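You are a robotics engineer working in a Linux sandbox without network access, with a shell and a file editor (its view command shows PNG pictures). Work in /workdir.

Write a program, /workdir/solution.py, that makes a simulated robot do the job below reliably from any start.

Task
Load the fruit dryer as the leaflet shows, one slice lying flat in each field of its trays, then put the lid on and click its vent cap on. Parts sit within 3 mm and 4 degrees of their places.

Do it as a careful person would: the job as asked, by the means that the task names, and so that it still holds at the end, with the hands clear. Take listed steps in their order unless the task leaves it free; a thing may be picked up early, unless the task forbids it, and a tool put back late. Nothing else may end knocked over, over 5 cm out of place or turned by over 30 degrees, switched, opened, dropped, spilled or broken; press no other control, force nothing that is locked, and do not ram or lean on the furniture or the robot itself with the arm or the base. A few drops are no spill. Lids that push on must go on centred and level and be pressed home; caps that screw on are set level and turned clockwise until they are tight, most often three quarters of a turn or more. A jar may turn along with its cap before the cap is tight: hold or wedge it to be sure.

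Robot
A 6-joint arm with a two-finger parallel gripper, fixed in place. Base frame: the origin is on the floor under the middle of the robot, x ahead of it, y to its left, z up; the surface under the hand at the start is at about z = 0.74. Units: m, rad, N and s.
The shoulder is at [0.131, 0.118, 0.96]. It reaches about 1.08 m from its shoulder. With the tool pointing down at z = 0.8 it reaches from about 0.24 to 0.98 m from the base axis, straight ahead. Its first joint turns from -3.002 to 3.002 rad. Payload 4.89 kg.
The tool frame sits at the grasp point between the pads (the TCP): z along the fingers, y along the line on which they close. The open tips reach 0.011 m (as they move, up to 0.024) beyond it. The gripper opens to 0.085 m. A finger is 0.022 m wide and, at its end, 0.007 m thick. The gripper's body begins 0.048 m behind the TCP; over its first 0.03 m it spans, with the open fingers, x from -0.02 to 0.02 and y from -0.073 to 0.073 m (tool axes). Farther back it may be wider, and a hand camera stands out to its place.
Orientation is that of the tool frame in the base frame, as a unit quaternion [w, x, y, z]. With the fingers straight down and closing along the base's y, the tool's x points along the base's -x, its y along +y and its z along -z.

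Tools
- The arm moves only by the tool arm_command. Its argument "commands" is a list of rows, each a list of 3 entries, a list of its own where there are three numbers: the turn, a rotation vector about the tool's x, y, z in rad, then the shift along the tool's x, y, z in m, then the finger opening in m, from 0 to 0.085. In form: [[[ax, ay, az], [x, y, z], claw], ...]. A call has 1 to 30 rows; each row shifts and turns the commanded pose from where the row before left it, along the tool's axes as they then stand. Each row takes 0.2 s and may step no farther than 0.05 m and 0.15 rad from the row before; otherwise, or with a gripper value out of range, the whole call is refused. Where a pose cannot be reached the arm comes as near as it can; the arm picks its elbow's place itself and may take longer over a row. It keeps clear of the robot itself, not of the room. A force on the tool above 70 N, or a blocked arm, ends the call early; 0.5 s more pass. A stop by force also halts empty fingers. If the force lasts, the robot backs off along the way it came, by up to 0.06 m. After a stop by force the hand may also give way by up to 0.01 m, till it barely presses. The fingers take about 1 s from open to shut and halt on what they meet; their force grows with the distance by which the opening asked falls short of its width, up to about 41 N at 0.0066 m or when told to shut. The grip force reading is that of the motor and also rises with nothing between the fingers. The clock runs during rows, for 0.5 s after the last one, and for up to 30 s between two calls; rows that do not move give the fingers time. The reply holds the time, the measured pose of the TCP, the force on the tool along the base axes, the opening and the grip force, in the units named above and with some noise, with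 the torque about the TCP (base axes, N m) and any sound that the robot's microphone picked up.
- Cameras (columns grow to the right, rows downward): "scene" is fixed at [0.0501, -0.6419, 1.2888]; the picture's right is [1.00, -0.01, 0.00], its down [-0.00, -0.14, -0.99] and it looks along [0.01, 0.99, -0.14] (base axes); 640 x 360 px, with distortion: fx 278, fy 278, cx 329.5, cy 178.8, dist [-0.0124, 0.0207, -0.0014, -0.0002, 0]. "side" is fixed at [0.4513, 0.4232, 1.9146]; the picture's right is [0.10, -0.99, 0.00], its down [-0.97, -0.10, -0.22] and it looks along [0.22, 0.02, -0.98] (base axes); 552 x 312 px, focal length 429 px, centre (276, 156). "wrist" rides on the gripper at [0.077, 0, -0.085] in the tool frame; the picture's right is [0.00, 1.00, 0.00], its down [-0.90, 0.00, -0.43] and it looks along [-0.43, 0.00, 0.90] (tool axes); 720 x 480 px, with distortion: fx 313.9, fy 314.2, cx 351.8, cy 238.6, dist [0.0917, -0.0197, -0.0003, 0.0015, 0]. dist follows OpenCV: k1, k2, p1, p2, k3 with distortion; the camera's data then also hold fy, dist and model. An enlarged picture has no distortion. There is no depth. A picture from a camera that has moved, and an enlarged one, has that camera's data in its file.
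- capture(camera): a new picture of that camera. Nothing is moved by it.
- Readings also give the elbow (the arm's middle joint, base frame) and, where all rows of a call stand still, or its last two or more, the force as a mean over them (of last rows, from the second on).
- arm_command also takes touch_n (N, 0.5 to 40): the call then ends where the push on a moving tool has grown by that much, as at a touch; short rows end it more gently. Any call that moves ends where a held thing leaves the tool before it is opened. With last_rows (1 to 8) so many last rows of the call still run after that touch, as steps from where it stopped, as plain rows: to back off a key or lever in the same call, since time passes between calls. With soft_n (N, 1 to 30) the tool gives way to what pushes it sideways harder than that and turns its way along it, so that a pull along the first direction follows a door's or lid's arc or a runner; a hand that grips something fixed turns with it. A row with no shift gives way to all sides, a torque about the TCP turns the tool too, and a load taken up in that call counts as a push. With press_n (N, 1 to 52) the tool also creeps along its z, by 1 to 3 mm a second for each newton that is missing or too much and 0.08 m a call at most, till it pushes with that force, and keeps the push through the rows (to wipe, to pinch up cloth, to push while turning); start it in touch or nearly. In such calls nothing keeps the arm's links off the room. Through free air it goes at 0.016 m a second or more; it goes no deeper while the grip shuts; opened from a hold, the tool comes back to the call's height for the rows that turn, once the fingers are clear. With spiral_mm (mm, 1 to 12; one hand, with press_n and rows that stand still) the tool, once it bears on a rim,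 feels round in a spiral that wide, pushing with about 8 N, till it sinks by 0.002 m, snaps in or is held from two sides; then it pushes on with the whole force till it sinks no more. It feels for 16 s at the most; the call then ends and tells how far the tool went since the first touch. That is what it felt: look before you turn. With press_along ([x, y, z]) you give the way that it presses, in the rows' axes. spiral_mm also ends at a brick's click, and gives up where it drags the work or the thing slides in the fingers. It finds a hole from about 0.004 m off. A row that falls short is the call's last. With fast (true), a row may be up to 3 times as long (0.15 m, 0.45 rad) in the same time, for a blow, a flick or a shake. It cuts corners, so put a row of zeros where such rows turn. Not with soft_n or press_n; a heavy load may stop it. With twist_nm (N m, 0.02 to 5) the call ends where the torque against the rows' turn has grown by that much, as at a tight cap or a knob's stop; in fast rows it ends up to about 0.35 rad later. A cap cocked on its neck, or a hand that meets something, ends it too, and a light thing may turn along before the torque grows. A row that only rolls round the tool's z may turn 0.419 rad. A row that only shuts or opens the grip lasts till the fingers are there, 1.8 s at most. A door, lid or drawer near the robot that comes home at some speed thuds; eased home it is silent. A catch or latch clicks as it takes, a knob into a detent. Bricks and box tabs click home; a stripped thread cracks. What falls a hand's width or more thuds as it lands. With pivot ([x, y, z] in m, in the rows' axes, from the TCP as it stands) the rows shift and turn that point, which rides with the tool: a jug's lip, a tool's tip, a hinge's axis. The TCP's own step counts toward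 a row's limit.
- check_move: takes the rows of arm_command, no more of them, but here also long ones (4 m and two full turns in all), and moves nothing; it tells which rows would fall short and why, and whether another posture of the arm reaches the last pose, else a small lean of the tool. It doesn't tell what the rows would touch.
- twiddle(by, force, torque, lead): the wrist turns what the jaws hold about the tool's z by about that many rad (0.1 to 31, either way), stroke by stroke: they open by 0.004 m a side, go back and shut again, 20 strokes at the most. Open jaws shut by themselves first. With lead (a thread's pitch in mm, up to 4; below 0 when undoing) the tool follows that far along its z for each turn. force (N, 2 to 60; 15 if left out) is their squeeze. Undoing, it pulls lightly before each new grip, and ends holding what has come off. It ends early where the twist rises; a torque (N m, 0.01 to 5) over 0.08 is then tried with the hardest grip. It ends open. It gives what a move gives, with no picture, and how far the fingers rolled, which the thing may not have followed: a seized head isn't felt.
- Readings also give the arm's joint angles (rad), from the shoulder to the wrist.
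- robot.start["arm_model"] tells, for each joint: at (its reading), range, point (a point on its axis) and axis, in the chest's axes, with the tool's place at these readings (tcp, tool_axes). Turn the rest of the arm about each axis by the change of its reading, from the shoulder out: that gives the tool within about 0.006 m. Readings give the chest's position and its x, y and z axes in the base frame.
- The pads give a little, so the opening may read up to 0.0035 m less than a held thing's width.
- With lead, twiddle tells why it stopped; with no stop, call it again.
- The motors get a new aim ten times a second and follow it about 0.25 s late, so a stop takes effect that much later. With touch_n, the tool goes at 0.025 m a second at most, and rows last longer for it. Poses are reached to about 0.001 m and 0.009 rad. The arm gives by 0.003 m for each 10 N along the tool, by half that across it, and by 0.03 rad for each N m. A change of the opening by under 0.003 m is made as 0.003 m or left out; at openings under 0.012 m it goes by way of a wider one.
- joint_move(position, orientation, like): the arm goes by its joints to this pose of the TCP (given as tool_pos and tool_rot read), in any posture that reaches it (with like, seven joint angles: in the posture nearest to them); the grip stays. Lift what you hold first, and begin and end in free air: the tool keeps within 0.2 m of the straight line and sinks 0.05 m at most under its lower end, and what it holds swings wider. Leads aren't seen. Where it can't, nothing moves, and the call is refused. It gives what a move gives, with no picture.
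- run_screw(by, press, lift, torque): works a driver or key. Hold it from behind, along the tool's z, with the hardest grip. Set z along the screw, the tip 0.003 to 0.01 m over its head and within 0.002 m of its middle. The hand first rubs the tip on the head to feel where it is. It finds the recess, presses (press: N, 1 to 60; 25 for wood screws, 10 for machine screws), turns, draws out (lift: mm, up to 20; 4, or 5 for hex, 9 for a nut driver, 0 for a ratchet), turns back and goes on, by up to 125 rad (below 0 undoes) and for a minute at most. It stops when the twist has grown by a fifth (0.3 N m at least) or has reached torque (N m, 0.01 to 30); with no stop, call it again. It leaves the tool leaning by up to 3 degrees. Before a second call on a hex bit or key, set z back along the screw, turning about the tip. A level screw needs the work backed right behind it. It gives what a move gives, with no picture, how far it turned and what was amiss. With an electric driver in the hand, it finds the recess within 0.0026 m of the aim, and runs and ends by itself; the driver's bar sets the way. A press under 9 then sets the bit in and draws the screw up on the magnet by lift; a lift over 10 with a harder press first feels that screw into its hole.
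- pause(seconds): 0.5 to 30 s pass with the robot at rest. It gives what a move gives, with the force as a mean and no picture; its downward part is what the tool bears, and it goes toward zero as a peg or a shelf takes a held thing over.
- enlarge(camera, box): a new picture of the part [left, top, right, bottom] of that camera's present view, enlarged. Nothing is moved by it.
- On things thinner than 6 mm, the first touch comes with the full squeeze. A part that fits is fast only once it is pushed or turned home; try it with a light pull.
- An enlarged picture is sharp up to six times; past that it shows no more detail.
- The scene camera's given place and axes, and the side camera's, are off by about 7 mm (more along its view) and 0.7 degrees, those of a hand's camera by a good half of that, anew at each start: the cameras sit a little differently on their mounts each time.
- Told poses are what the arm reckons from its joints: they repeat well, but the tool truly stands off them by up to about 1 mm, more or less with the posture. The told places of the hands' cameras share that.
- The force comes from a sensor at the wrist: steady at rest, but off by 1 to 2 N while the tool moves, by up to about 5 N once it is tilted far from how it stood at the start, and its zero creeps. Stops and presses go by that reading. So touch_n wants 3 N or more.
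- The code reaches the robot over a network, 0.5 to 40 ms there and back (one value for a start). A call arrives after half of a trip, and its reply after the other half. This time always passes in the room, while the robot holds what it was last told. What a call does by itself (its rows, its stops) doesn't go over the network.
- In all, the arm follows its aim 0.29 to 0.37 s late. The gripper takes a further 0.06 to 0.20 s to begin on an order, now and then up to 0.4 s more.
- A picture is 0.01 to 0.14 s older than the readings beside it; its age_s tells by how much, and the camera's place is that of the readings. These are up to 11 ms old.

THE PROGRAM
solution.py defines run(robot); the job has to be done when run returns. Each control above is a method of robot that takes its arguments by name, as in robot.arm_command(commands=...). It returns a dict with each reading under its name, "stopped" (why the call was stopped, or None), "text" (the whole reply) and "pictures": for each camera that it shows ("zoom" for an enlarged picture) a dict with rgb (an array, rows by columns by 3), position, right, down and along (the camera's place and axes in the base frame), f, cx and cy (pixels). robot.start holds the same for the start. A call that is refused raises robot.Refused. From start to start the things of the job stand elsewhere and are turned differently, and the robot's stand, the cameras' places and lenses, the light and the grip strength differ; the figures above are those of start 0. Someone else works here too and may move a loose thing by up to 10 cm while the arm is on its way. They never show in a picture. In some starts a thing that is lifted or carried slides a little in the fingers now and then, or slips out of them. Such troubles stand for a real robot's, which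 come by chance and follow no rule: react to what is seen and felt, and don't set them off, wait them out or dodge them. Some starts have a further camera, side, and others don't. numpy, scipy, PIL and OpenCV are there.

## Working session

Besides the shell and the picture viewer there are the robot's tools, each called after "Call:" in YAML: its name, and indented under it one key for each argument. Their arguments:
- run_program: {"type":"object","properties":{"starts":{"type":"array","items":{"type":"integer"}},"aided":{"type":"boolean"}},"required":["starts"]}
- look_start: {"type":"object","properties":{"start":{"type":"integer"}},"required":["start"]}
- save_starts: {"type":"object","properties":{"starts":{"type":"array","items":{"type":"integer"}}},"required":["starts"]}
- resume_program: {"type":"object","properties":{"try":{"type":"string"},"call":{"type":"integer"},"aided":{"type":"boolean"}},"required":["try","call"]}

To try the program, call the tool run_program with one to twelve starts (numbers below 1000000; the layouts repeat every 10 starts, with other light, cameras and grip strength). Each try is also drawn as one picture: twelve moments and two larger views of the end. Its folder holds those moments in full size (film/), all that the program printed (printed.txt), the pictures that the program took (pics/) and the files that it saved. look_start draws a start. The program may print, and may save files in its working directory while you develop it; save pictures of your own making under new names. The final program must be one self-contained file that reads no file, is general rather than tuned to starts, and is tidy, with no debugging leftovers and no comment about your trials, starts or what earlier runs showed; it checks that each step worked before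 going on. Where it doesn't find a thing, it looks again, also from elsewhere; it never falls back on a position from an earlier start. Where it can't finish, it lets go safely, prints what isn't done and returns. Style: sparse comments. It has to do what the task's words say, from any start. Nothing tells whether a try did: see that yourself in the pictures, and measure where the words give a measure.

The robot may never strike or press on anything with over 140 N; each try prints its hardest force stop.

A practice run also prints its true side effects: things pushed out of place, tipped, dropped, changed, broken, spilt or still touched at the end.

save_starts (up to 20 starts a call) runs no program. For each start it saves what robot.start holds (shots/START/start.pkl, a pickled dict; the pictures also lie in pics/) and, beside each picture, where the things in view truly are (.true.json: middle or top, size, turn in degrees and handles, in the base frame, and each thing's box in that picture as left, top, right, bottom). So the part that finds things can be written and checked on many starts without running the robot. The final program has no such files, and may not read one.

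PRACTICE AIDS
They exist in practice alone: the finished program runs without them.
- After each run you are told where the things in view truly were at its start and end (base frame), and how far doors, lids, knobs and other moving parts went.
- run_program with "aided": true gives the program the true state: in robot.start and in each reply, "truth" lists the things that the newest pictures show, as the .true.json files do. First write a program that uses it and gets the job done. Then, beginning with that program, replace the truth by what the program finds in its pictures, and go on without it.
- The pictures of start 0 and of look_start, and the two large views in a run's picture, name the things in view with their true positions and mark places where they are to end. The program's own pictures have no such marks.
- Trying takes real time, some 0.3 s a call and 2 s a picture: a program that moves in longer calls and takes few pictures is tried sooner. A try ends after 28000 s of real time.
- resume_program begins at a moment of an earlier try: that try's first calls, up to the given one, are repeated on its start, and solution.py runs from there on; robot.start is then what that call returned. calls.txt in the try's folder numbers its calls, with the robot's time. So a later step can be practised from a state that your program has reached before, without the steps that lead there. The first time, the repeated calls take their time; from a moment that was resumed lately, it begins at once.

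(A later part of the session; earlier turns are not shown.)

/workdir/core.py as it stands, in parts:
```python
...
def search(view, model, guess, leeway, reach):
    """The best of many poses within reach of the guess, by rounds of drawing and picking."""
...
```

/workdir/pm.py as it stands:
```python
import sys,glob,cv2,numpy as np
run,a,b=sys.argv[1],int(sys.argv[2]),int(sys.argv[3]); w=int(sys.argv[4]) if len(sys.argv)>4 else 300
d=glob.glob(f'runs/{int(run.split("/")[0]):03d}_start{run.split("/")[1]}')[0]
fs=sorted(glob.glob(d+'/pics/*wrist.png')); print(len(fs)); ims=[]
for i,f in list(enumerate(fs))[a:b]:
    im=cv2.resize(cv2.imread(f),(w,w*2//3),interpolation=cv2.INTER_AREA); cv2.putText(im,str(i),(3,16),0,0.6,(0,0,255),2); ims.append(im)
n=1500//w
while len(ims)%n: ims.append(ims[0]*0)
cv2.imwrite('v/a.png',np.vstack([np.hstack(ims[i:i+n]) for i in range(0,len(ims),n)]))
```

```bash
cd /workdir && python pm.py 33/961776 62 92; awk '$4=="capture"{n++; printf "\n[%d] ",n} $4!="capture"{printf "%s:%s:%s ", $1,$2,substr($4,1,3)}' runs/033_start961776/calls.txt | sed -n 66,100p
```

```text
206
[65] 227:464.4:arm 228:465.5:arm 229:467.5:arm 
[66] 231:472.7:arm 
[67] 233:476.6:arm 234:477.8:arm 235:479.5:arm 236:480.6:arm 237:482.0:arm 238:484.5:arm 
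[68] 240:488.3:arm 
[69] 242:494.4:arm 243:495.5:arm 244:497.8:arm 245:499.3:pau 246:501.4:arm 
[70] 248:507.1:arm 
[71] 
[72] 251:508.4:arm 252:509.5:arm 253:510.9:arm 254:513.4:arm 
[73] 256:516.4:arm 
[74] 258:519.4:arm 
[75] 260:522.4:arm 
[76] 262:530.0:arm 
[77] 264:533.0:arm 
[78] 266:536.0:arm 
[79] 268:539.0:arm 
[80] 270:562.5:arm 271:566.0:arm 272:568.0:arm 
[81] 274:570.0:arm 275:572.9:arm 276:574.1:arm 277:575.6:arm 278:581.6:arm 
[82] 280:584.6:arm 
[83] 282:587.6:arm 
[84] 284:590.6:arm 
[85] 286:599.0:arm 
[86] 288:602.8:arm 
[87] 290:607.8:arm 291:608.9:arm 292:611.0:arm 293:613.0:arm 
[88] 295:618.0:arm 
[89] 
[90] 298:619.4:arm 299:620.5:arm 300:622.2:arm 301:624.6:arm 
[91] 303:627.6:arm 
[92] 305:630.6:arm 
[93] 307:633.6:arm 
[94] 309:641.2:arm 
[95] 311:643.4:arm 
[96] 313:646.2:arm 
[97] 315:648.6:arm 
[98] 317:652.6:arm 
[99] 319:663.6:arm 
```

View /workdir/v/a.png

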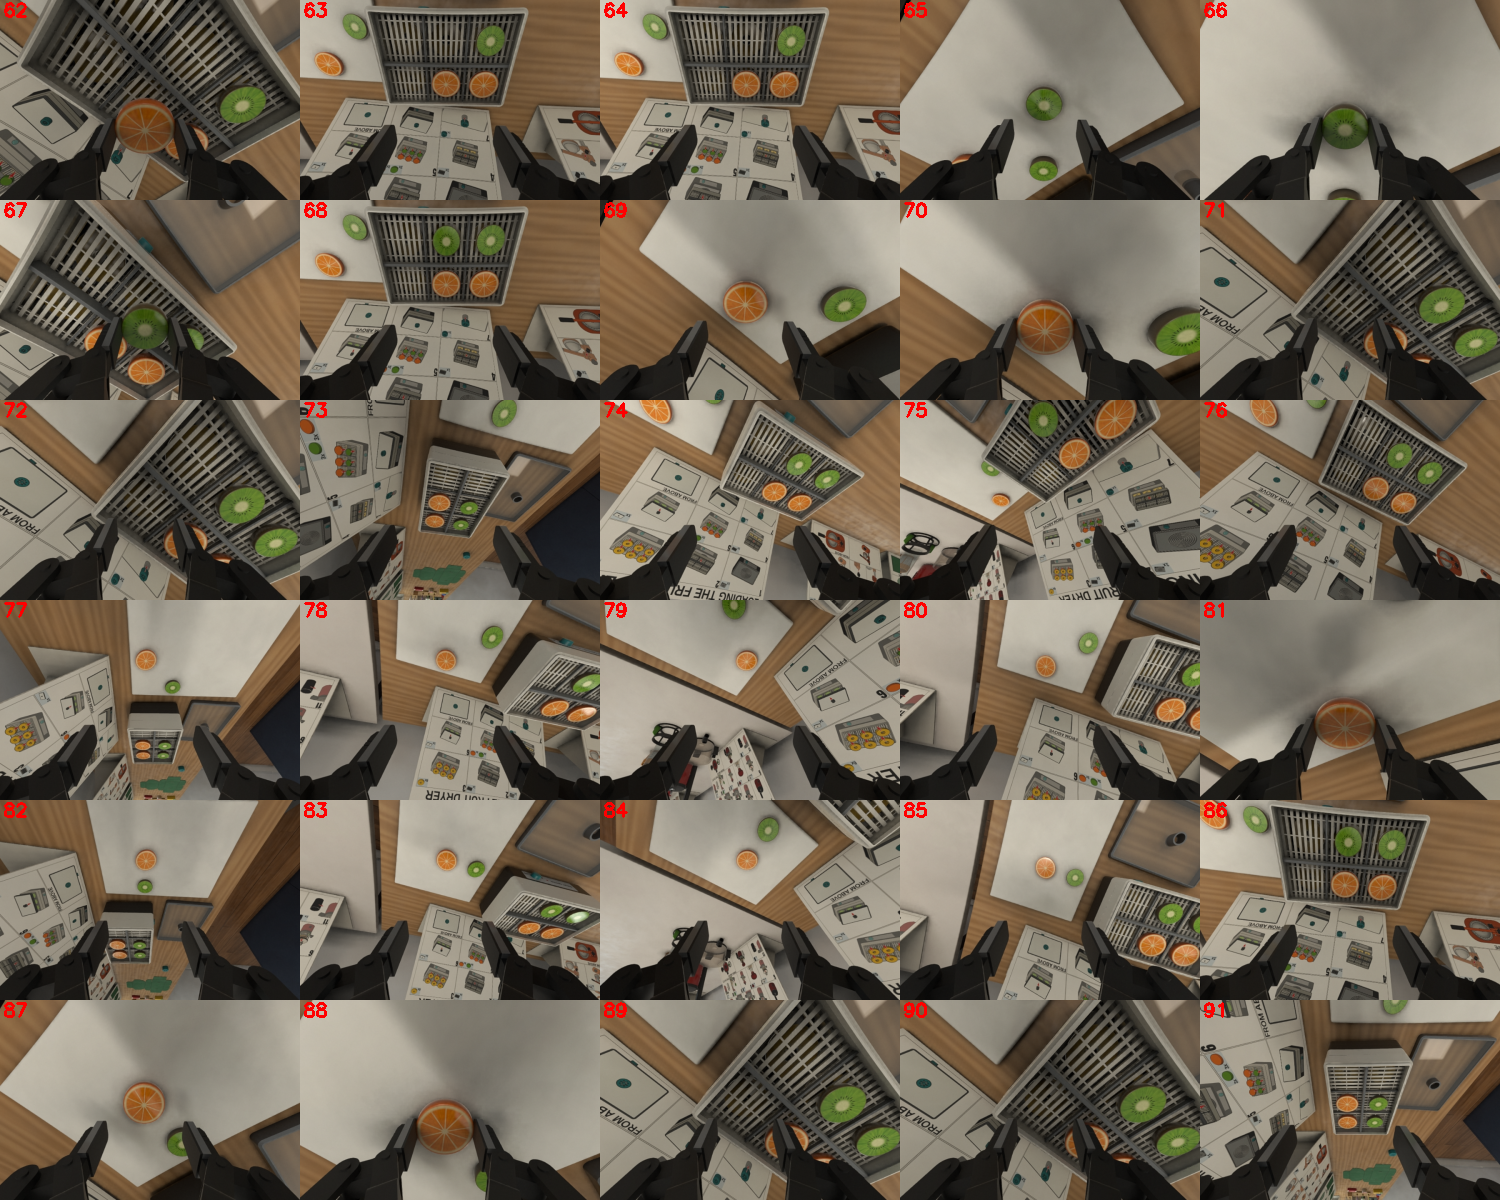

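```bash
cd /workdir && cp solution.py keep_clean.py && cat > solution.py <<'E'
def run(robot):
    print(robot.start['text'])
    for _ in range(3):
        r = robot.pause(seconds=1.0)
        print(r['width'], r['gripper_force'], r['ft_force'], r['tool_pos'])
E
sed -n 236,252p runs/033_start961776/calls.txt
```

```text
236 480.6 s arm_command
237 482.0 s arm_command
238 484.5 s arm_command
239 484.5 s capture
240 488.3 s arm_command
241 488.3 s capture
242 494.4 s arm_command
243 495.5 s arm_command
244 497.8 s arm_command
245 499.3 s pause
246 501.4 s arm_command
247 501.4 s capture
248 507.1 s arm_command
249 507.1 s capture
250 507.2 s capture
251 508.4 s arm_command
252 509.5 s arm_command
```

Call:
resume_program:
  try: "033_start961776"
  call: 244

```text
start 961776: the program ran to its end; ended at 502 s after 3 calls; force stops 0; side effects: dryer orange2 broken; picture: runs/034_start961776/film.png
truly, at the start (base frame, m): fruit dryer base middle [0.775, 0.456, 0.771], turned -89.0 degrees; drying tray middle [0.566, 0.722, 0.756], turned -89.0 degrees; pineapple ring middle [0.815, 0.261, 0.757], turned -90.0 degrees; pineapple ring middle [0.73, 0.178, 0.757], turned -23.0 degrees; pineapple ring middle [0.562, 0.096, 0.757], turned 44.0 degrees; pineapple ring middle [0.814, 0.093, 0.757], turned 111.0 degrees; pineapple ring middle [0.647, 0.263, 0.757], turned 178.0 degrees; pineapple ring middle [0.562, 0.18, 0.757], turned -115.0 degrees; drying tray middle [0.774, 0.714, 0.756], turned -89.0 degrees; orange slice middle [0.73, 0.094, 0.757], turned -90.0 degrees; orange slice middle [0.563, 0.264, 0.757], turned -23.0 degrees; orange slice middle [0.814, 0.177, 0.757], turned 44.0 degrees; kiwi slice middle [0.731, 0.262,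 0.757], turned 111.0 degrees; kiwi slice middle [0.646, 0.095, 0.757], turned 178.0 degrees; kiwi slice middle [0.646, 0.179, 0.757], turned -115.0 degrees; dryer lid middle [0.579, 0.448, 0.758], turned -93.0 degrees
truly, at the end (base frame, m): fruit dryer base middle [0.775, 0.456, 0.771], turned -89.0 degrees; drying tray middle [0.779, 0.457, 0.814], turned -89.0 degrees; pineapple ring middle [0.82, 0.384, 0.812], turned -91.0 degrees; pineapple ring middle [0.74, 0.456, 0.812], turned -24.0 degrees; pineapple ring middle [0.817, 0.532, 0.812], turned 43.0 degrees; pineapple ring middle [0.742, 0.382, 0.812], turned 111.0 degrees; pineapple ring middle [0.819, 0.457, 0.812], turned 178.0 degrees; pineapple ring middle [0.739, 0.531, 0.812], turned -116.0 degrees; drying tray middle [0.779, 0.457, 0.842], turned -88.0 degrees; orange slice middle [0.818, 0.458, 0.84], turned -91.0 degrees; orange slice middle [0.816, 0.533, 0.84], turned -24.0 degrees; orange slice middle [0.814, 0.178, 0.757], turned 43.0 degrees; kiwi slice middle [0.731, 0.262, 0.757], turned 111.0 degrees; kiwi slice middle [0.738, 0.53, 0.84], turned 177.0 degrees; kiwi slice middle [0.741, 0.457, 0.84], turned -116.0 degrees; dryer lid middle [0.579, 0.448, 0.758], turned -93.0 degrees
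time_s: 497.8
tool_pos: [0.8137, 0.1775, 0.7751]
tool_rot: [0.001, -0.379, 0.926, 0.0]
ft_force: [-0.3, -0.9, 0.5]
mean force: [-0.83, -0.89, 1.21]
moment: [0.12, -0.06, 0.0]
width: 0.0532
gripper_force: 0.0
joint angles: [0.058, 0.894, 0.0, 1.243, 2.136, 1.571, -0.719]
elbow: [0.3899, 0.0257, 1.2269]
joints allow a turn about the tool's z of: [3.665, -2.269]
chest position: [0.0, -0.0001, 0.96]
chest axes: [[1.0, 0.0, 0.0], [0.0, 1.0, 0.0], [0.0, 0.0, 1.0]]
stopped in row 5: the held thing left the tool; the commanded pose is now the measured one
0.0532 0.0 [-0.5, -0.7, 0.8] [0.8137, 0.1775, 0.7753]
0.0532 0.2 [-0.2, -0.8, 0.6] [0.8137, 0.1775, 0.7753]
0.0532 0.1 [-0.3, -1.0, 0.5] [0.8137, 0.1775, 0.7753]
```

```bash
cd /workdir && cat x_grip.py x_grip2.py | head -90; ls runs | cut -c1-3 | uniq -c | tr '\n' ' '; grep -l "grip\|opening" runs/0[01]*/printed.txt | head -20
```

```text
def _run(robot):
    job = Job(robot); arm, bench = job.arm, job.bench
    bench.look_at(np.array([0.64, 0.17, 0.75]), 0.42, 0.2)
    truth = robot.capture(camera='wrist')['truth']
    def of(name): return sorted([np.array(t['centre']) for t in truth if name in t['name']], key=lambda c: c[0])
    plan = [('kiwi', 0, True, (45, 44, 43, 42, 41, 40)), ('kiwi', 1, False, (45, 44, 43, 42, 41, 40)), ('kiwi', 2, True, (43, 43, 43)),
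            ('orange', 0, True, (55, 54, 53, 52)), ('pineapple', 0, True, (57, 56, 55, 54))]
    for fruit, i, stepped, asks in plan:
        c = of(fruit)[i]; D = 2 * SLICE_RADIUS[fruit]
        pose = frame((c[0], c[1], 0.752 + 0.0035 + tip_length(D - 0.003)), pointing(0.8))
        arm.opening = D + 0.012
        arm.travel(raised(pose, 0.03), 0.85)
        r = robot.capture(camera='wrist'); _log('REF', fruit, r['n'])
        for ask in asks:
            ask /= 1e3
            arm.move(pose, step=0.01)
            out = []
            for o in ([ask + 0.0062, ask + 0.0031, ask] if stepped else [ask]):
                arm.opening = o
                arm.reply = robot.arm_command(commands=[[[0, 0, 0], [0, 0, 0], o]])
                out.append(f'{arm.width*1e3:.1f}/{arm.reply["gripper_force"]}' + ('*' if arm.reply['stopped'] else ''))
            arm.aim = pose
            ok = arm.move(raised(pose, 0.015), step=0.01)
            r = robot.capture(camera='wrist')
            t = min([t for t in r['truth'] if fruit in t['name']], key=lambda t: np.linalg.norm(np.array(t['centre']) - c))
            out.append(f'lift {arm.width*1e3:.1f}/{arm.reply["gripper_force"]} ok{ok} z{t["centre"][2]} tilt{t["tilt"]} P{r["n"]}')
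            arm.move(pose, step=0.01)
            arm.grip(D + 0.012)
            arm.move(raised(pose, 0.03), step=0.015)
            r = robot.capture(camera='wrist')
            _log('RES', fruit, stepped, ask, *out, 'after', r['n'])

def _run(robot):
    job = Job(robot); arm, bench = job.arm, job.bench
    bench.look_at(np.array([0.68, 0.17, 0.75]), 0.42, 0.2)
    truth = robot.capture(camera='wrist')['truth']
    rnd = np.random.default_rng(1)
    Z = [[0, 0, 0], [0, 0, 0]]
    things = [(f, np.array(t['centre'])) for t in truth for f in SLICES if f in t['name']]
    things = [t for t in things if t[0] != 'pineapple'] + [t for t in things if t[0] == 'pineapple'][:2]
    for fruit, c in things:
        shape = KINDS[fruit]; T = shape.thickness
        for k, yaw in enumerate((0.8, -0.8, 0.45)):
            pose = grasp(fruit, level((c[0], c[1], 0.752)), yaw, 0.0)
            arm.opening = T + 0.015
            arm.travel(raised(pose, 0.03), 0.8)
            for s in list(rnd.permutation(6)) + list(rnd.permutation(6)):
                up = {4: 0.002, 5: -0.001}.get(s, 0)
                arm.opening = T + 0.015
                arm.move(raised(pose, up), step=0.015)
                rows = {1: [Z + [T + 0.004], Z + [T]], 2: [Z + [T + 0.001]],
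                        3: [Z + [T + 0.0062], Z + [T + 0.0031], [[0, 0, 0], [0, 0, -0.0005], T], [[0, 0, 0], [0, 0, -0.0005], T]]}.get(s, [Z + [T]])
                r = arm.reply = robot.arm_command(commands=rows)
                r2 = arm.reply = robot.pause(seconds=0.5)
                _log('RES', fruit, s, round((r['width'] - T) * 1e3, 1), r['gripper_force'], bool(r['stopped']), round((r2['width'] - T) * 1e3, 1), r2['gripper_force'])
                arm.aim = arm.pose
                arm.grip(T + 0.015)
            arm.move(raised(pose, 0.03), step=0.015)
      1 002       1 003       1 004       1 005       1 006       1 007       1 008       1 009       1 010       3 011       1 012       4 013       3 014       6 015       4 016       2 017       5 018       6 019       6 020       4 021       6 022       4 023       1 024       5 025       6 026       6 027      12 028      12 029      12 030      10 031      10 032      12 033       1 034 runs/003_start0/printed.txt
runs/005_start0/printed.txt
runs/006_start0/printed.txt
runs/007_start0/printed.txt
```

```bash
cd /workdir && cat > t57.py <<'E'
import re,glob,numpy as np
from collections import defaultdict
A=defaultdict(list)
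for d in sorted(glob.glob('runs/02[6-9]*')+glob.glob('runs/03[01]*')):
    try: L=open(d+'/log.txt').read().split('\n')
    except: continue
    for i,l in enumerate(L):
        m=re.match(r'\s*> close_on  (pine|kiwi|oran)',l)
        if m:
            seq=[]
            for x in L[i+1:]:
                g=re.search(r'#\d+ t\S+ n(\d+) .* w (\S+) (\S+)(.*)',x)
                if not g or g.group(1) not in '05': break
                seq.append((g.group(1),float(g.group(2)),float(g.group(3)),'left' in g.group(4)))
            A[m.group(1)].append((d[5:],seq))
for k,v in A.items():
    f=np.array([s[0][2] for _,s in v]); w=np.array([s[0][1] for _,s in v]); e=np.array([s[-1][2] for _,s in v])
    print(k,len(v),'first',np.percentile(f,[0,5,25,50,75,95,100]),'w',np.percentile(w,[0,50,100]),'last',np.percentile(e,[0,5,50,95,100]))
    for d,s in v:
        if any(x[3] or x[2]>5.5 for x in s): print('   ',d,s)
E
python t57.py
```

```text
pine 390 first [0.    0.1   1.6   2.8   4.275 6.355 7.9  ] w [0.0556  0.05685 0.0652 ] last [0.    1.145 3.    6.4   8.4  ]
    026_start1 [('5', 0.0573, 7.0, False)]
    026_start1 [('5', 0.0579, 1.3, True), ('0', 0.0563, 4.3, False)]
    026_start1 [('5', 0.057, 5.6, False)]
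    026_start1 [('5', 0.0573, 6.1, False)]
    026_start13 [('5', 0.0572, 5.8, False)]
    026_start13 [('5', 0.0567, 6.8, False)]
    026_start13 [('5', 0.0567, 5.9, False)]
    026_start13 [('5', 0.0572, 1.7, True), ('0', 0.0588, 0.0, False)]
    026_start13 [('5', 0.0567, 6.7, False)]
    026_start15 [('5', 0.0568, 6.4, False)]
    026_start15 [('5', 0.0568, 6.7, False)]
    026_start15 [('5', 0.0568, 5.9, False)]
    026_start2 [('5', 0.0567, 6.7, False)]
    026_start2 [('5', 0.0567, 6.7, False)]
    026_start2 [('5', 0.0572, 6.6, False)]
    026_start2 [('5', 0.0567, 6.4, False)]
    026_start5 [('5', 0.0564, 1.2, True), ('0', 0.0564, 1.6, False)]
    026_start8 [('5', 0.0572, 5.9, False)]
    026_start8 [('5', 0.0569, 6.2, False)]
    027_start13 [('5', 0.0567, 7.4, False)]
    027_start13 [('5', 0.0572, 5.6, False)]
    027_start13 [('5', 0.0567, 7.4, False)]
    027_start15 [('5', 0.0571, 5.6, False)]
    027_start15 [('5', 0.0571, 6.8, False)]
    027_start15 [('5', 0.0568, 6.4, False)]
    027_start15 [('5', 0.0568, 5.6, False)]
    027_start3 [('5', 0.0571, 6.3, False)]
    027_start3 [('5', 0.0571, 5.6, False)]
    027_start4 [('5', 0.0572, 6.2, False)]
    027_start6 [('5', 0.0568, 0.8, True), ('0', 0.0564, 2.5, False)]
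    027_start6 [('5', 0.0571, 5.7, False)]
    027_start6 [('5', 0.0571, 6.8, False)]
    027_start7 [('5', 0.0564, 1.5, True), ('0', 0.0564, 1.8, False)]
    028_start130 [('5', 0.0567, 7.8, False)]
    028_start131 [('5', 0.0573, 5.9, False)]
    028_start131 [('5', 0.0573, 5.6, False)]
    028_start20 [('5', 0.0567, 6.2, False)]
    028_start20 [('5', 0.0572, 2.9, True), ('0', 0.0572, 4.3, False)]
    028_start21 [('5', 0.0572, 6.5, False)]
    028_start21 [('5', 0.0572, 1.3, True), ('0', 0.0569, 3.3, False)]
    028_start21 [('5', 0.0569, 6.9, False)]
    028_start21 [('5', 0.0569, 7.7, False)]
    028_start22 [('5', 0.0571, 4.8, True), ('0', 0.0571, 4.1, False)]
    028_start23 [('5', 0.0571, 6.2, False)]
    028_start24 [('5', 0.0572, 4.7, True), ('0', 0.0572, 4.0, False)]
    028_start24 [('5', 0.0568, 5.8, False)]
    028_start24 [('5', 0.0568, 7.6, False)]
    028_start27 [('5', 0.0648, 0.1, True), ('0', 0.0568, 2.6, False)]
    028_start29 [('5', 0.0567, 6.3, False)]
    028_start29 [('5', 0.0567, 6.2, False)]
    029_start1896 [('5', 0.0576, 1.6, True), ('0', 0.0572, 5.1, False)]
    029_start1896 [('5', 0.0572, 4.3, True), ('0', 0.0572, 4.0, False)]
    029_start31572 [('5', 0.0593, 1.7, True), ('0', 0.0578, 3.5, False)]
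    029_start3344 [('5', 0.0572, 1.3, True), ('0', 0.0572, 2.3, False)]
    029_start3344 [('5', 0.0587, 1.1, True), ('0', 0.0572, 1.5, False)]
    029_start3344 [('5', 0.0568, 0.9, False), ('5', 0.0563, 0.6, True), ('0', 0.0563, 3.5, False)]
    029_start4120 [('5', 0.0575, 2.1, True), ('0', 0.0573, 2.9, False)]
    029_start6615 [('5', 0.0564, 0.6, False), ('5', 0.0588, 1.3, True), ('0', 0.0564, 1.6, False)]
    029_start6615 [('5', 0.0567, 2.0, True), ('0', 0.0567, 2.3, False)]
    029_start7731 [('5', 0.0571, 3.1, True), ('0', 0.0571, 2.2, False)]
    029_start8458 [('5', 0.0572, 0.1, True), ('0', 0.0568, 3.0, False)]
    029_start9083 [('5', 0.0567, 0.1, False), ('5', 0.0573, 6.8, False)]
    029_start9083 [('5', 0.0567, 0.4, False), ('5', 0.0567, 0.8, True), ('0', 0.0564, 1.9, False)]
    030_start12344 [('5', 0.0567, 0.1, False), ('5', 0.0559, 2.2, True), ('0', 0.0559, 2.4, False)]
    030_start40410 [('5', 0.0576, 3.0, True), ('0', 0.0568, 8.4, False)]
    030_start46188 [('5', 0.0568, 2.1, True), ('0', 0.0568, 1.8, False)]
    030_start46188 [('5', 0.0572, 1.4, True), ('0', 0.0572, 2.4, False)]
    030_start7019 [('5', 0.0568, 0.5, False), ('5', 0.0564, 2.3, True), ('0', 0.0564, 3.3, False)]
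    030_start77302 [('5', 0.0608, 1.6, True), ('0', 0.0571, 3.2, False)]
    030_start90515 [('5', 0.0573, 2.0, True), ('0', 0.0573, 2.2, False)]
    031_start14048 [('5', 0.064, 1.5, True), ('0', 0.0573, 2.2, False)]
    031_start14048 [('5', 0.0573, 2.8, True), ('0', 0.0573, 2.7, False)]
    031_start25159 [('5', 0.0568, 1.3, True), ('0', 0.0568, 2.2, False)]
    031_start60600 [('5', 0.0568, 7.9, False)]
    031_start60600 [('5', 0.0572, 3.0, True), ('0', 0.0572, 2.9, False)]
    031_start64283 [('5', 0.0573, 2.0, True), ('0', 0.0573, 2.6, False)]
    031_start64283 [('5', 0.0567, 0.7, True), ('0', 0.0573, 1.1, False)]
    031_start71714 [('5', 0.0573, 2.3, True), ('0', 0.0573, 2.3, False)]
    031_start71714 [('5', 0.0591, 1.5, True), ('0', 0.0573, 2.9, False)]
    031_start90515 [('5', 0.0569, 1.3, True), ('0', 0.0569, 2.5, False)]
    031_start90515 [('5', 0.0566, 0.1, False), ('5', 0.0562, 0.8, False), ('5', 0.0558, 2.6, True), ('0', 0.0558, 2.6, False)]
    031_start90515 [('5', 0.0608, 1.2, True), ('0', 0.0573, 2.7, False)]
    031_start90515 [('5', 0.0577, 0.8, True), ('0', 0.0573, 1.8, False)]
kiwi 190 first [0.  0.5 0.8 1.  1.2 1.7 5.6] w [0.0392 0.0435 0.0527] last [0.4 0.5 1.  1.7 2.2]
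    026_start13 [('5', 0.0437, 0.2, False), ('5', 0.0437, 4.1, True), ('0', 0.0424, 1.2, False)]
    027_start15 [('5', 0.0445, 4.8, True), ('0', 0.0435, 0.7, False)]
    028_start131 [('5', 0.0453, 3.0, True), ('0', 0.0437, 0.5, False)]
    028_start21 [('5', 0.0425, 0.4, False), ('5', 0.0432, 0.2, True), ('0', 0.0432, 0.7, False)]
    028_start24 [('5', 0.0436, 0.0, True), ('0', 0.044, 1.1, False)]
    028_start26 [('5', 0.0437, 1.1, True), ('0', 0.0433, 1.0, False)]
    029_start2562 [('5', 0.0439, 1.4, True), ('0', 0.0437, 1.6, False)]
    029_start3344 [('5', 0.0444, 1.0, True), ('0', 0.044, 0.4, False)]
    029_start5227 [('5', 0.0452, 5.5, True), ('0', 0.0436, 0.7, False)]
    029_start64283 [('5', 0.0527, 0.0, True), ('0', 0.0437, 0.9, False)]
    029_start64283 [('5', 0.0443, 1.0, True), ('0', 0.044, 0.4, False)]
    029_start6615 [('5', 0.0439, 1.2, True), ('0', 0.0437, 0.7, False)]
    029_start7731 [('5', 0.0439, 0.9, True), ('0', 0.0439, 0.6, False)]
    030_start12344 [('5', 0.044, 1.0, True), ('0', 0.0435, 0.7, False)]
    030_start12344 [('5', 0.0443, 5.6, True), ('0', 0.0432, 1.0, False)]
    030_start40410 [('5', 0.044, 1.2, True), ('0', 0.0436, 0.8, False)]
    030_start46188 [('5', 0.0392, 0.1, True), ('0', 0.044, 0.6, False)]
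    030_start46188 [('5', 0.044, 0.9, True), ('0', 0.044, 1.1, False)]
    030_start51871 [('5', 0.0443, 0.8, True), ('0', 0.044, 1.7, False)]
    030_start51871 [('5', 0.0435, 0.5, True), ('0', 0.0432, 0.6, False)]
    030_start57249 [('5', 0.0455, 1.2, True), ('0', 0.0431, 0.2, False), ('5', 0.0429, 1.0, False)]
    030_start7019 [('5', 0.0435, 0.7, True), ('0', 0.0435, 0.8, False)]
    031_start51871 [('5', 0.0443, 1.0, True), ('0', 0.044, 0.4, False)]
    031_start51871 [('5', 0.0443, 0.2, True), ('0', 0.0435, 0.8, False)]
    031_start60600 [('5', 0.0435, 1.1, True), ('0', 0.0435, 0.8, False)]
    031_start64283 [('5', 0.0437, 1.1, True), ('0', 0.0431, 0.9, False)]
    031_start82826 [('5', 0.0445, 0.5, True), ('0', 0.0441, 1.0, False)]
    031_start93937 [('5', 0.044, 0.9, True), ('0', 0.044, 0.5, False)]
oran 187 first [0.   1.16 2.4  2.9  3.4  4.1  4.9 ] w [0.0532 0.0543 0.0632] last [0.1  1.43 2.9  4.1  4.9 ]
    026_start13 [('5', 0.0536, 0.1, True), ('0', 0.0533, 0.1, False), ('5', 0.0528, 1.3, False)]
    026_start13 [('5', 0.0533, 0.0, True), ('0', 0.0533, 1.0, False)]
    026_start2 [('5', 0.0533, 0.0, True), ('0', 0.0536, 0.2, False), ('5', 0.052, 0.1, True), ('0', 0.0525, 0.4, False)]
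    026_start8 [('5', 0.054, 1.9, True), ('0', 0.054, 1.4, False)]
    028_start21 [('5', 0.0554, 0.0, True), ('0', 0.0533, 1.1, False)]
    029_start7731 [('5', 0.0552, 4.9, True), ('0', 0.0545, 2.9, False)]
    029_start7731 [('5', 0.0607, 1.1, True), ('0', 0.0545, 3.5, False)]
    030_start2562 [('5', 0.0541, 0.1, True), ('0', 0.0541, 0.0, False), ('5', 0.0528, 0.1, False)]
    030_start51871 [('5', 0.054, 1.6, True), ('0', 0.054, 1.4, False)]
    031_start51871 [('5', 0.0632, 0.0, True), ('0', 0.054, 2.0, False)]
    031_start82826 [('5', 0.0616, 1.1, True), ('0', 0.0543, 3.3, False)]
```

```bash
cd /workdir && for r in 003 005 006 007; do echo == $r; head -c 1800 runs/${r}_start0/printed.txt; done; grep -l "RES " runs/*/log.txt; cat $(grep -l "RES " runs/*/log.txt | head -1) | grep RES | cut -c1-170 | head -30
```

```text
== 003
go [0.55 0.3  1.05] -> [0.5497, 0.3007, 1.0493] aerr [-0.004 -0.004  0.002] None F [-0.1, -0.6, -0.2] w 0.0851 0.0 t 2.8 []
time_s: 2.8
tool_pos: [0.5497, 0.3007, 1.0493]
tool_rot: [-0.002, -0.001, 1.0, -0.002]
ft_force: [-0.1, -0.6, -0.2]
moment: [0.07, -0.04, 0.01]
width: 0.0851
gripper_force: 0.0
joint angles: [0.316, 0.183, 0.0, 1.609, 1.789, 1.574, 0.314]
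elbow: [0.1311, 0.031, 1.378]
joints allow a turn about the tool's z of: [2.618, -3.316]
chest position: [0.0001, -0.0001, 0.9599]
chest axes: [[1.0, 0.0001, 0.0], [-0.0001, 1.0, 0.0], [0.0, 0.0, 1.0]]
go [0.6  0.42 1.05] -> [0.6005, 0.4194, 1.0511] aerr [0.002 0.004 0.002] None F [0.1, -0.4, 0.0] w 0.0851 0.1 t 4.1 []
go [0.7  0.42 1.05] -> [0.6993, 0.4195, 1.05] aerr [-0.0024 -0.0033 -0.0076] None F [-1.9, 0.4, 1.3] w 0.0851 0.0 t 5.9 []
go [0.78 0.42 1.  ] -> [0.7805, 0.4195, 1.0001] aerr [ 0.     -0.0014  0.    ] None F [-1.7, 0.9, 1.1] w 0.0851 0.1 t 7.3 []
go [0.7  0.42 1.  ] -> [0.7004, 0.42, 1.0002] aerr [0.002 0.01  0.   ] None F [0.3, -0.3, -0.2] w 0.0851 0.1 t 9.5 []
go [0.72 0.45 0.92] -> [0.7191, 0.4497, 0.9196] aerr [-0.002 -0.004  0.   ] None F [0.4, -0.3, -0.5] w 0.0851 0.2 t 10.7 []
go [0.52 0.44 0.9 ] -> [0.52, 0.4398, 0.8999] aerr [ 0.    -0.002  0.   ] None F [-0.2, -0.2, 0.1] w 0.0851 0.0 t 12.4 []
go [0.52 0.7  0.9 ] -> [0.5202, 0.7003, 0.8995] aerr [ 0.    -0.004  0.   ] None F [0.0, -0.7, -0.1] w 0.0851 0.1 t 15.4 []
go [0.52 0.86 0.88] -> [0.5191, 0.786, 0.8886] aerr [0.002 0.006 0.008] None F [-0.1, -0.9, 0.2] w 0.0851 0.1 t 17.1 []
go [0.6  0.17 0.92] -> [0.5969, 0.171, 0.9203] aerr [ 0.002  0.004 -0.002] None F [0.0, -0.3, -0.2] w 0.0851 0.2 t 21.8 []
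== 005
go [0.6 0.3 1. ] -> [0.6007, 0.2994, 0.9996] aerr [ 0.    -0.002  0.002] None F [-0.4, -0.6, 0.0] w 0.0851 0.0 t 3.7 []
go [0.7616 0.3649 0.9   ] -> [0.7613, 0.3643, 0.9007] aerr [-0.0057  0.0002 -0.0018] None F [-0.1, -0.3, -0.3] w 0.0851 0.0 t 6.6 []
go [0.7616 0.3649 0.83  ] -> [0.7621, 0.3648, 0.8303] aerr [ 0.0042 -0.0016 -0.0018] None F [0.1, -0.5, 0.1] w 0.0851 0.0 t 7.7 []
go [0.7616 0.3649 0.8   ] -> [0.7618, 0.3646, 0.808] aerr [ 0.0014 -0.0015 -0.0018] stopped in row 15: the force on the tool changed by as much as was asked; the commanded pose now lies on the row's line, as far along as the tool got F [0.6, -0.2, 0.8] w 0.0851 1.3 t 12.8 []
time_s: 12.8 | tool_pos: [0.7618, 0.3646, 0.808] | tool_rot: [-0.001, -0.675, 0.738, 0.0] | ft_force: [0.6, -0.2, 0.8] | moment: [0.05, 0.02, 0.02] | width: 0.0851 | gripper_force: 1.3 | joint angles: [0.309, 0.89, 0.0, 1.15, 2.037, 1.571, -1.173] | elbow: [0.3728, 0.1071, 1.2268] | joints allow a turn about the tool's z of: [4.
EXT 0.085 0.0851 0.01 [0.3, -0.5, 0.4]
go [0.7616 0.3649 0.83  ] -> [0.7608, 0.3663, 0.8294] aerr [0.     0.     0.0066] None F [-0.4, -0.8, 0.0] w 0.0665 0.1 t 16.4 []
go [0.7616 0.3649 0.8   ] -> [0.762, 0.3647, 0.8146] aerr [ 0.0028 -0.0001  0.0066] stopped in row 10: the force on the tool changed by as much as was asked; the commanded pose now lies on the row's line, as far along as the tool got F [0.6, -0.3, 0.8] w 0.0665 0.4 t 20.5 []

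EXT 0.066 0.0665 0.0166 [0.1, -0.3, -0.1]
go [0.7616 0.3649 0.83  ] -> [0.7617, 0.3649, 0.8296] aerr [ 0.      0.     -0.0033] None F [0.0, 0.2, -0.3] w 0.0585 0.1 t 23.2 []
go [0.7616 0.3649 0.8   ] -> [0.7617, 0.3649, 0.8167] aerr [ 0.0028 -0.0001 -0.0033] stopped in row 10: the force on the tool changed by as much as was asked; the commanded pose now lies on== 006
go [ 0.28 -0.25  1.2 ] -> [0.2799, -0.2494, 1.1999] aerr [-0.0044 -0.0006  0.001 ] None F [0.1, -0.3, 0.2] w 0.0585 0.0 t 2.6 []
## side [0.2797, -0.2495, 1.2001] [0.0, -0.565, 0.825, -0.001] [0.0, -0.4, 0.0] [0.07, -0.01, 0.0] 0.0585 0.1 []
go [ 0.28 -0.25  1.2 ] -> [0.2798, -0.2504, 1.2002] aerr [-0.0027 -0.0036  0.0003] None F [0.0, 0.0, -0.3] w 0.0585 0.0 t 7.2 []
## side [0.2798, -0.2504, 1.2002] [-0.002, 0.174, 0.985, -0.001] [0.4, 0.0, -0.2] [0.01, 0.05, -0.01] 0.0585 0.1 []
go [0.55 0.3  1.  ] -> [0.551, 0.301, 1.0017] aerr [-0.002  0.006 -0.002] None F [0.0, -0.3, -0.2] w 0.0585 0.1 t 12.7 []
go [0.5638 0.706  0.85  ] -> [0.5634, 0.706, 0.8519] aerr [ 0.0014 -0.0014  0.0019] None F [-0.3, -0.2, -0.1] w 0.0304 0.1 t 15.8 []
## above tray [0.5634, 0.7061, 0.852] [-0.001, 0.712, -0.702, -0.001] [-0.2, -0.6, -0.5] [0.08, -0.04, 0.01] 0.0304 0.0 []
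go [0.5638 0.706  0.7745] -> [0.5635, 0.7059, 0.7744] aerr [-0.      0.0028  0.0019] None F [0.1, -0.3, -0.2] w 0.0304 0.1 t 18.9 []
go [0.5635 0.7059 0.7744] -> [0.5635, 0.7059, 0.7746] aerr [-0.      0.0028  0.0019] None F [-0.1, -0.7, -0.7] w 0.0049 38.2 t 20.5 []
## gripped [0.5635, 0.7059, 0.7746] [-0.001, 0.712, -0.702, -0.002] [0.3, -0.6, -0.1] [0.12, 0.09, 0.02] 0.0049 38.9 []
go [0.5638 0.706  0.86  ] -> [0.564, 0.7064, 0.86] aerr [ 0.0015 -0.0071 -0.0066] None F [-0.2, -0.1, -1.7] w 0.0049 38.8 t 23.8 []
## lifted [0.5641, 0.7064, 0.8601] [0.003, 0.709, -0.705, 0.002] [-0.2, -0.1, -1.9] [0.01, -0.03, -0.01] 0.0049 38.9 []
go [0.769  0.4496 0.87  ] -> [0.769, 0.4513, 0.8698] aerr [-0.0043 -0.0012  0.001 ] None F [0.0, -0.6, -1.4] w 0.0049 38.9 t 28.6 []
## over [0.769, 0.4512, 0.8698] [0.001, -0.676, 0.737, -0.002] [-0.4, -0.4, -1.3] [0.04, -0.06, 0.02] 0.0049 39.1 []
go [0.769  0.4496 0.8405] -> [0.7689, 0.4489,== 007
go [0.7386 0.5266 0.88  ] -> [0.7377, 0.5265, 0.8804] aerr [ 0.0044 -0.0005  0.0061] None F [0.2, -0.4, -0.6] w 0.0505 0.1 t 113.5 []
go [0.7386 0.5266 0.8294] -> [0.7394, 0.5263, 0.8301] aerr [ 0.0012  0.0026 -0.0002] None F [-0.2, -0.3, -0.3] w 0.0505 0.0 t 116.9 []
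## in [0.7394, 0.5263, 0.8302] [0.0, -0.3, 0.0] [0.03, -0.01, 0.02] 0.0505 0.2 [] ["joints allow a turn about the tool's z of"]
go [0.7394 0.5263 0.8302] -> [0.7394, 0.5264, 0.8302] aerr [-0.0038 -0.0014 -0.0002] None F [0.0, -0.4, -0.3] w 0.0562 0.1 t 120.0 []
## open 0.056 [0.7394, 0.5264, 0.8302] [-0.1, -0.3, -0.6] [0.03, -0.03, 0.02] 0.0562 0.1 [] ["joints allow a turn about the tool's z of"]
go [0.7394 0.5264 0.8302] -> [0.7388, 0.5268, 0.83] aerr [ 0.0012  0.0026 -0.0002] None F [-3.7, -0.5, 0.4] w 0.06 0.0 t 123.2 []
## open 0.06 [0.7389, 0.5268, 0.83] [-3.5, -0.5, 0.2] [-0.03, -0.01, -0.01] 0.06 0.1 [] ["joints allow a turn about the tool's z of"]
go [0.7389 0.5268 0.83  ] -> [0.7389, 0.5266, 0.8297] aerr [ 0.0044 -0.0005 -0.0002] None F [-3.4, -0.7, -0.9] w 0.0623 0.1 t 126.3 []
## open 0.063 [0.7389, 0.5266, 0.8297] [-3.1, -0.6, -0.5] [-0.02, 0.04, 0.01] 0.0623 0.1 [] ["joints allow a turn about the tool's z of"]
go [0.7389 0.5266 0.8297] -> [0.739, 0.526, 0.8292] aerr [-0.005  -0.0039 -0.0021] None F [-3.0, -1.9, -1.6] w 0.0665 0.1 t 129.5 []
## open 0.066 [0.739, 0.526, 0.8292] [-2.8, -1.7, -1.2] [0.09, 0.07, -0.02] 0.0665 0.1 [] ["joints allow a turn about the tool's z of"]
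go [0.739  0.526  0.8292] -> [0.7393, 0.5255, 0.8288] aerr [-0.0038 -0.0014 -0.004 ] None F [-3.5, -4.0, -2.5] w 0.0688 0.0 t 132.6 []
## open 0.069 [0.7393, 0.5255, 0.8288] [-3.5, -4.2, -2.3] [-0.01, -0.07, 0.0] 0.0688 0.1 [] ["joints allow a turn about the tool's z of"]
go [0.7393 0.5255 0.8288] -> [0.7394, 0.5263, 0.8304runs/014_start0/log.txt
runs/014_start1/log.txt
runs/014_start3/log.txt
runs/017_start2/log.txt
runs/017_start9/log.txt
runs/021_start1/log.txt
runs/021_start13/log.txt
runs/021_start18/log.txt
runs/021_start5/log.txt
RES kiwi True 0.045 51.3/0.2 48.3/0.1 45.6/1.0 lift 45.6/0.7 okTrue z0.772 tilt0 P4 after 5
RES kiwi True 0.044 50.5/0.1 47.1/0.0 42.9/1.2 lift 42.9/1.0 okTrue z0.771 tilt0 P6 after 7
RES kiwi True 0.043 49.8/0.0 46.7/0.1 43.3/1.0 lift 43.3/0.7 okTrue z0.771 tilt0 P8 after 9
RES kiwi True 0.042 47.9/0.1 45.2/0.2 41.4/1.6 lift 41.4/1.5 okTrue z0.771 tilt0 P10 after 11
RES kiwi True 0.041 47.5/0.1 44.5/0.1* 40.3/3.1 lift 40.3/2.8 okTrue z0.771 tilt0 P12 after 13
RES kiwi True 0.04 46.4/0.1 43.3/0.9 39.9/3.4 lift 39.9/3.7 okTrue z0.771 tilt0 P14 after 15
RES kiwi False 0.045 44.8/1.3 lift 44.8/0.5 okTrue z0.772 tilt0 P17 after 18
RES kiwi False 0.044 44.1/0.9 lift 44.1/0.2 okTrue z0.772 tilt0 P19 after 20
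RES kiwi False 0.043 43.3/0.7 lift 43.3/0.9 okTrue z0.771 tilt0 P21 after 22
RES kiwi False 0.042 42.9/0.9* lift 42.6/0.4 okTrue z0.772 tilt0 P23 after 24
RES kiwi False 0.041 40.7/2.1 lift 40.7/0.6 okTrue z0.771 tilt0 P25 after 26
RES kiwi False 0.04 40.3/1.9 lift 40.3/1.4 okTrue z0.771 tilt0 P27 after 28
RES kiwi True 0.043 49.0/0.0 46.0/0.1 43.7/0.6 lift 43.7/1.1 okTrue z0.771 tilt0 P30 after 31
RES kiwi True 0.043 49.0/0.0 46.4/0.1 42.2/2.0 lift 42.2/2.1 okTrue z0.771 tilt0 P32 after 33
RES kiwi True 0.043 49.8/0.0 46.7/0.1 43.3/0.8 lift 43.3/1.0 okTrue z0.771 tilt0 P34 after 35
RES orange True 0.055 60.8/0.0 58.1/0.0 55.1/0.9 lift 55.1/0.8 okTrue z0.772 tilt0 P37 after 38
RES orange True 0.054 60.0/0.1 57.4/0.1 54.7/1.7 lift 54.7/1.4 okTrue z0.772 tilt0 P39 after 40
RES orange True 0.053 59.7/0.0 56.6/0.1 54.0/3.9 lift 54.0/3.7 okTrue z0.771 tilt0 P41 after 42
RES orange True 0.052 58.5/0.1 55.5/0.2 52.4/1.2* lift 52.4/1.3 okTrue z0.772 tilt0 P43 after 44
RES pineapple True 0.057 63.1/0.0 60.0/0.0 57.8/1.4 lift 57.8/1.2 okTrue z0.771 tilt0 P46 after 47
RES pineapple True 0.056 62.3/0.1 59.7/0.1 57.4/4.8* lift 57.4/3.9 okTrue z0.772 tilt0 P48 after 49
RES pineapple True 0.055 61.9/0.0 58.1/0.5 56.6/9.1 lift 56.6/9.0 okTrue z0.772 tilt0 P50 after 51
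RES pineapple True 0.054 60.0/0.0 57.8/1.7 56.6/9.3 lift 56.6/9.3 okTrue z0.772 tilt0 P52 after 53
```

```bash
cd /workdir && for f in runs/014_start1 runs/014_start3; do echo == $f; grep "RES " $f/log.txt | cut -c5-110 | grep -v "kiwi False"; done; for f in runs/017_start2 runs/021_start1; do echo == $f; grep "RES " $f/log.txt | head -3 | cut -c1-150; done; python - <<'E'
import re,numpy as np,glob
from collections import defaultdict
for f in glob.glob('runs/017*/log.txt'):
    A=defaultdict(list)
    for l in open(f):
        if l.strip().startswith('RES'):
            p=l.split(); 
            try: A[p[1],p[2]].append((float(p[3]),float(p[4]),p[5]=='True',float(p[6]),float(p[7])))
            except: pass
    print(f)
    for k in sorted(A):
        a=np.array(A[k],float); print(k,len(a),'dw',a[:,3].mean().round(1),a[:,3].min(),'F',np.percentile(a[:,4],[0,50,100]),'stop',a[:,2].sum())
E
```

```text
== runs/014_start1
kiwi True 0.045 51.2/0.1 48.3/0.1 45.4/0.3 lift 45.4/0.5 okTrue z0.772 tilt0 P4 after 5
kiwi True 0.044 50.6/0.0 47.4/0.1 44.5/0.4* lift 44.5/0.6 okTrue z0.772 tilt0 P6 after 7
kiwi True 0.043 49.3/0.0 46.1/0.1 43.2/1.5 lift 43.2/1.2 okTrue z0.771 tilt0 P8 after 9
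kiwi True 0.042 48.0/0.1 45.1/0.7 41.9/1.4 lift 41.9/1.4 okTrue z0.771 tilt0 P10 after 11
kiwi True 0.041 47.7/0.0 44.2/0.7 41.6/1.6 lift 41.6/1.4 okTrue z0.771 tilt0 P12 after 13
kiwi True 0.04 46.4/0.0 50.9/1.1* 40.6/2.2 lift 40.6/2.1 okTrue z0.771 tilt0 P14 after 15
kiwi True 0.043 49.6/0.1 46.4/0.1 43.2/1.9 lift 43.2/0.0 okTrue z0.772 tilt0 P30 after 31
kiwi True 0.043 49.3/0.0 46.1/0.1 43.2/0.9 lift 43.2/1.2 okTrue z0.771 tilt0 P32 after 33
kiwi True 0.043 48.6/0.2 46.1/0.0 43.2/1.1 lift 43.2/0.5 okTrue z0.772 tilt0 P34 after 35
orange True 0.055 61.1/0.1 57.9/0.0 55.7/0.8 lift 55.7/0.3 okTrue z0.772 tilt0 P37 after 38
orange True 0.054 60.5/0.1 57.3/0.2 59.5/1.8* lift 54.7/0.0 okTrue z0.772 tilt0 P39 after 40
orange True 0.053 59.5/0.1 57.0/0.0 53.8/3.0 lift 53.8/2.6 okTrue z0.771 tilt0 P41 after 42
orange True 0.052 58.2/0.1 55.7/0.0 53.1/4.3 lift 53.1/4.1 okTrue z0.772 tilt0 P43 after 44
pineapple True 0.057 63.7/0.1 60.8/0.0 57.6/0.0 lift 57.6/0.0 okTrue z0.757 tilt0 P46 after 47
pineapple True 0.056 62.7/0.2 59.5/0.0 57.3/0.7 lift 57.3/1.4 okTrue z0.772 tilt0 P48 after 49
pineapple True 0.055 60.8/0.0 57.9/0.1 56.3/4.5 lift 56.3/5.3 okTrue z0.772 tilt0 P50 after 51
pineapple True 0.054 60.2/0.1 57.3/0.1 56.0/7.9 lift 56.0/7.6 okTrue z0.771 tilt0 P52 after 53
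== runs/014_start3
kiwi True 0.045 51.2/0.1 48.4/0.1 45.6/0.4 lift 45.6/0.3 okTrue z0.772 tilt0 P4 after 5
kiwi True 0.044 50.4/0.0 47.3/0.1 44.9/0.1* lift 44.4/0.2 okTrue z0.772 tilt0 P6 after 7
kiwi True 0.043 49.2/0.0 46.4/0.1 42.8/1.6 lift 42.8/1.1 okTrue z0.772 tilt0 P8 after 9
kiwi True 0.042 48.8/0.0 46.0/0.5 42.8/1.4* lift 42.8/0.4 okTrue z0.772 tilt0 P10 after 11
kiwi True 0.041 46.8/0.1 43.9/1.1 43.9/0.8* lift 41.5/0.1 okFalse z0.757 tilt0 P12 after 13
kiwi True 0.04 46.0/0.0 43.7/1.2 42.8/0.3* lift 40.4/0.0 okTrue z0.756 tilt0 P14 after 15
kiwi True 0.043 49.6/0.1 46.8/0.1 43.2/1.0 lift 43.2/1.1 okTrue z0.772 tilt0 P30 after 31
kiwi True 0.043 49.9/0.1 46.0/0.1 42.8/1.4 lift 42.4/1.1 okTrue z0.772 tilt0 P32 after 33
kiwi True 0.043 49.2/0.1 46.4/0.0 42.4/1.6 lift 42.4/1.2 okTrue z0.771 tilt0 P34 after 35
orange True 0.055 61.2/0.0 58.0/0.1 55.6/0.6 lift 55.6/0.6 okTrue z0.772 tilt0 P37 after 38
orange True 0.054 60.4/0.0 57.1/0.0 54.4/3.2 lift 54.4/3.6 okTrue z0.771 tilt0 P39 after 40
orange True 0.053 58.8/0.1 55.9/0.2 59.2/0.9* lift 53.6/1.5 okTrue z0.772 tilt0 P41 after 42
orange True 0.052 58.3/0.1 55.2/0.1 52.8/4.2 lift 52.8/4.0 okTrue z0.772 tilt0 P43 after 44
pineapple True 0.057 63.6/0.1 60.4/0.1 58.0/1.5 lift 58.0/1.0 okTrue z0.773 tilt0 P46 after 47
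pineapple True 0.056 62.8/0.1 58.8/0.0 57.1/3.6 lift 57.1/3.4 okTrue z0.772 tilt0 P48 after 49
pineapple True 0.055 61.2/0.0 58.0/0.0 57.1/6.6 lift 57.1/6.2 okTrue z0.772 tilt0 P50 after 51
pineapple True 0.054 60.7/0.0 58.0/0.7 56.9/9.1 lift 56.9/9.1 okTrue z0.772 tilt0 P52 after 53
== runs/017_start2
RES [0 0] [-0.5 -0.5 14.8] [0.2 0.  0.2] [0.4, 0.1, 2.0]
RES [0.8 0. ] [ 0.7  0.2 14.9] [-0.3 -0.  -0.3] [0.0, 0.1, 2.0]
RES [0.  0.8] [-0.2  0.4 14.9] [0.1 0.1 0.2] [0.0, -0.4, 2.1]
== runs/021_start1
RES orange 4 1.2 3.0 False 1.2 2.8
RES orange 0 1.2 3.7 False 1.2 3.2
RES orange 2 1.5 2.1 False 1.5 2.2
runs/017_start9/log.txtTraceback (most recent call last):
  File "<stdin>", line 12, in <module>
IndexError: too many indices for array: array is 1-dimensional, but 2 were indexed
```

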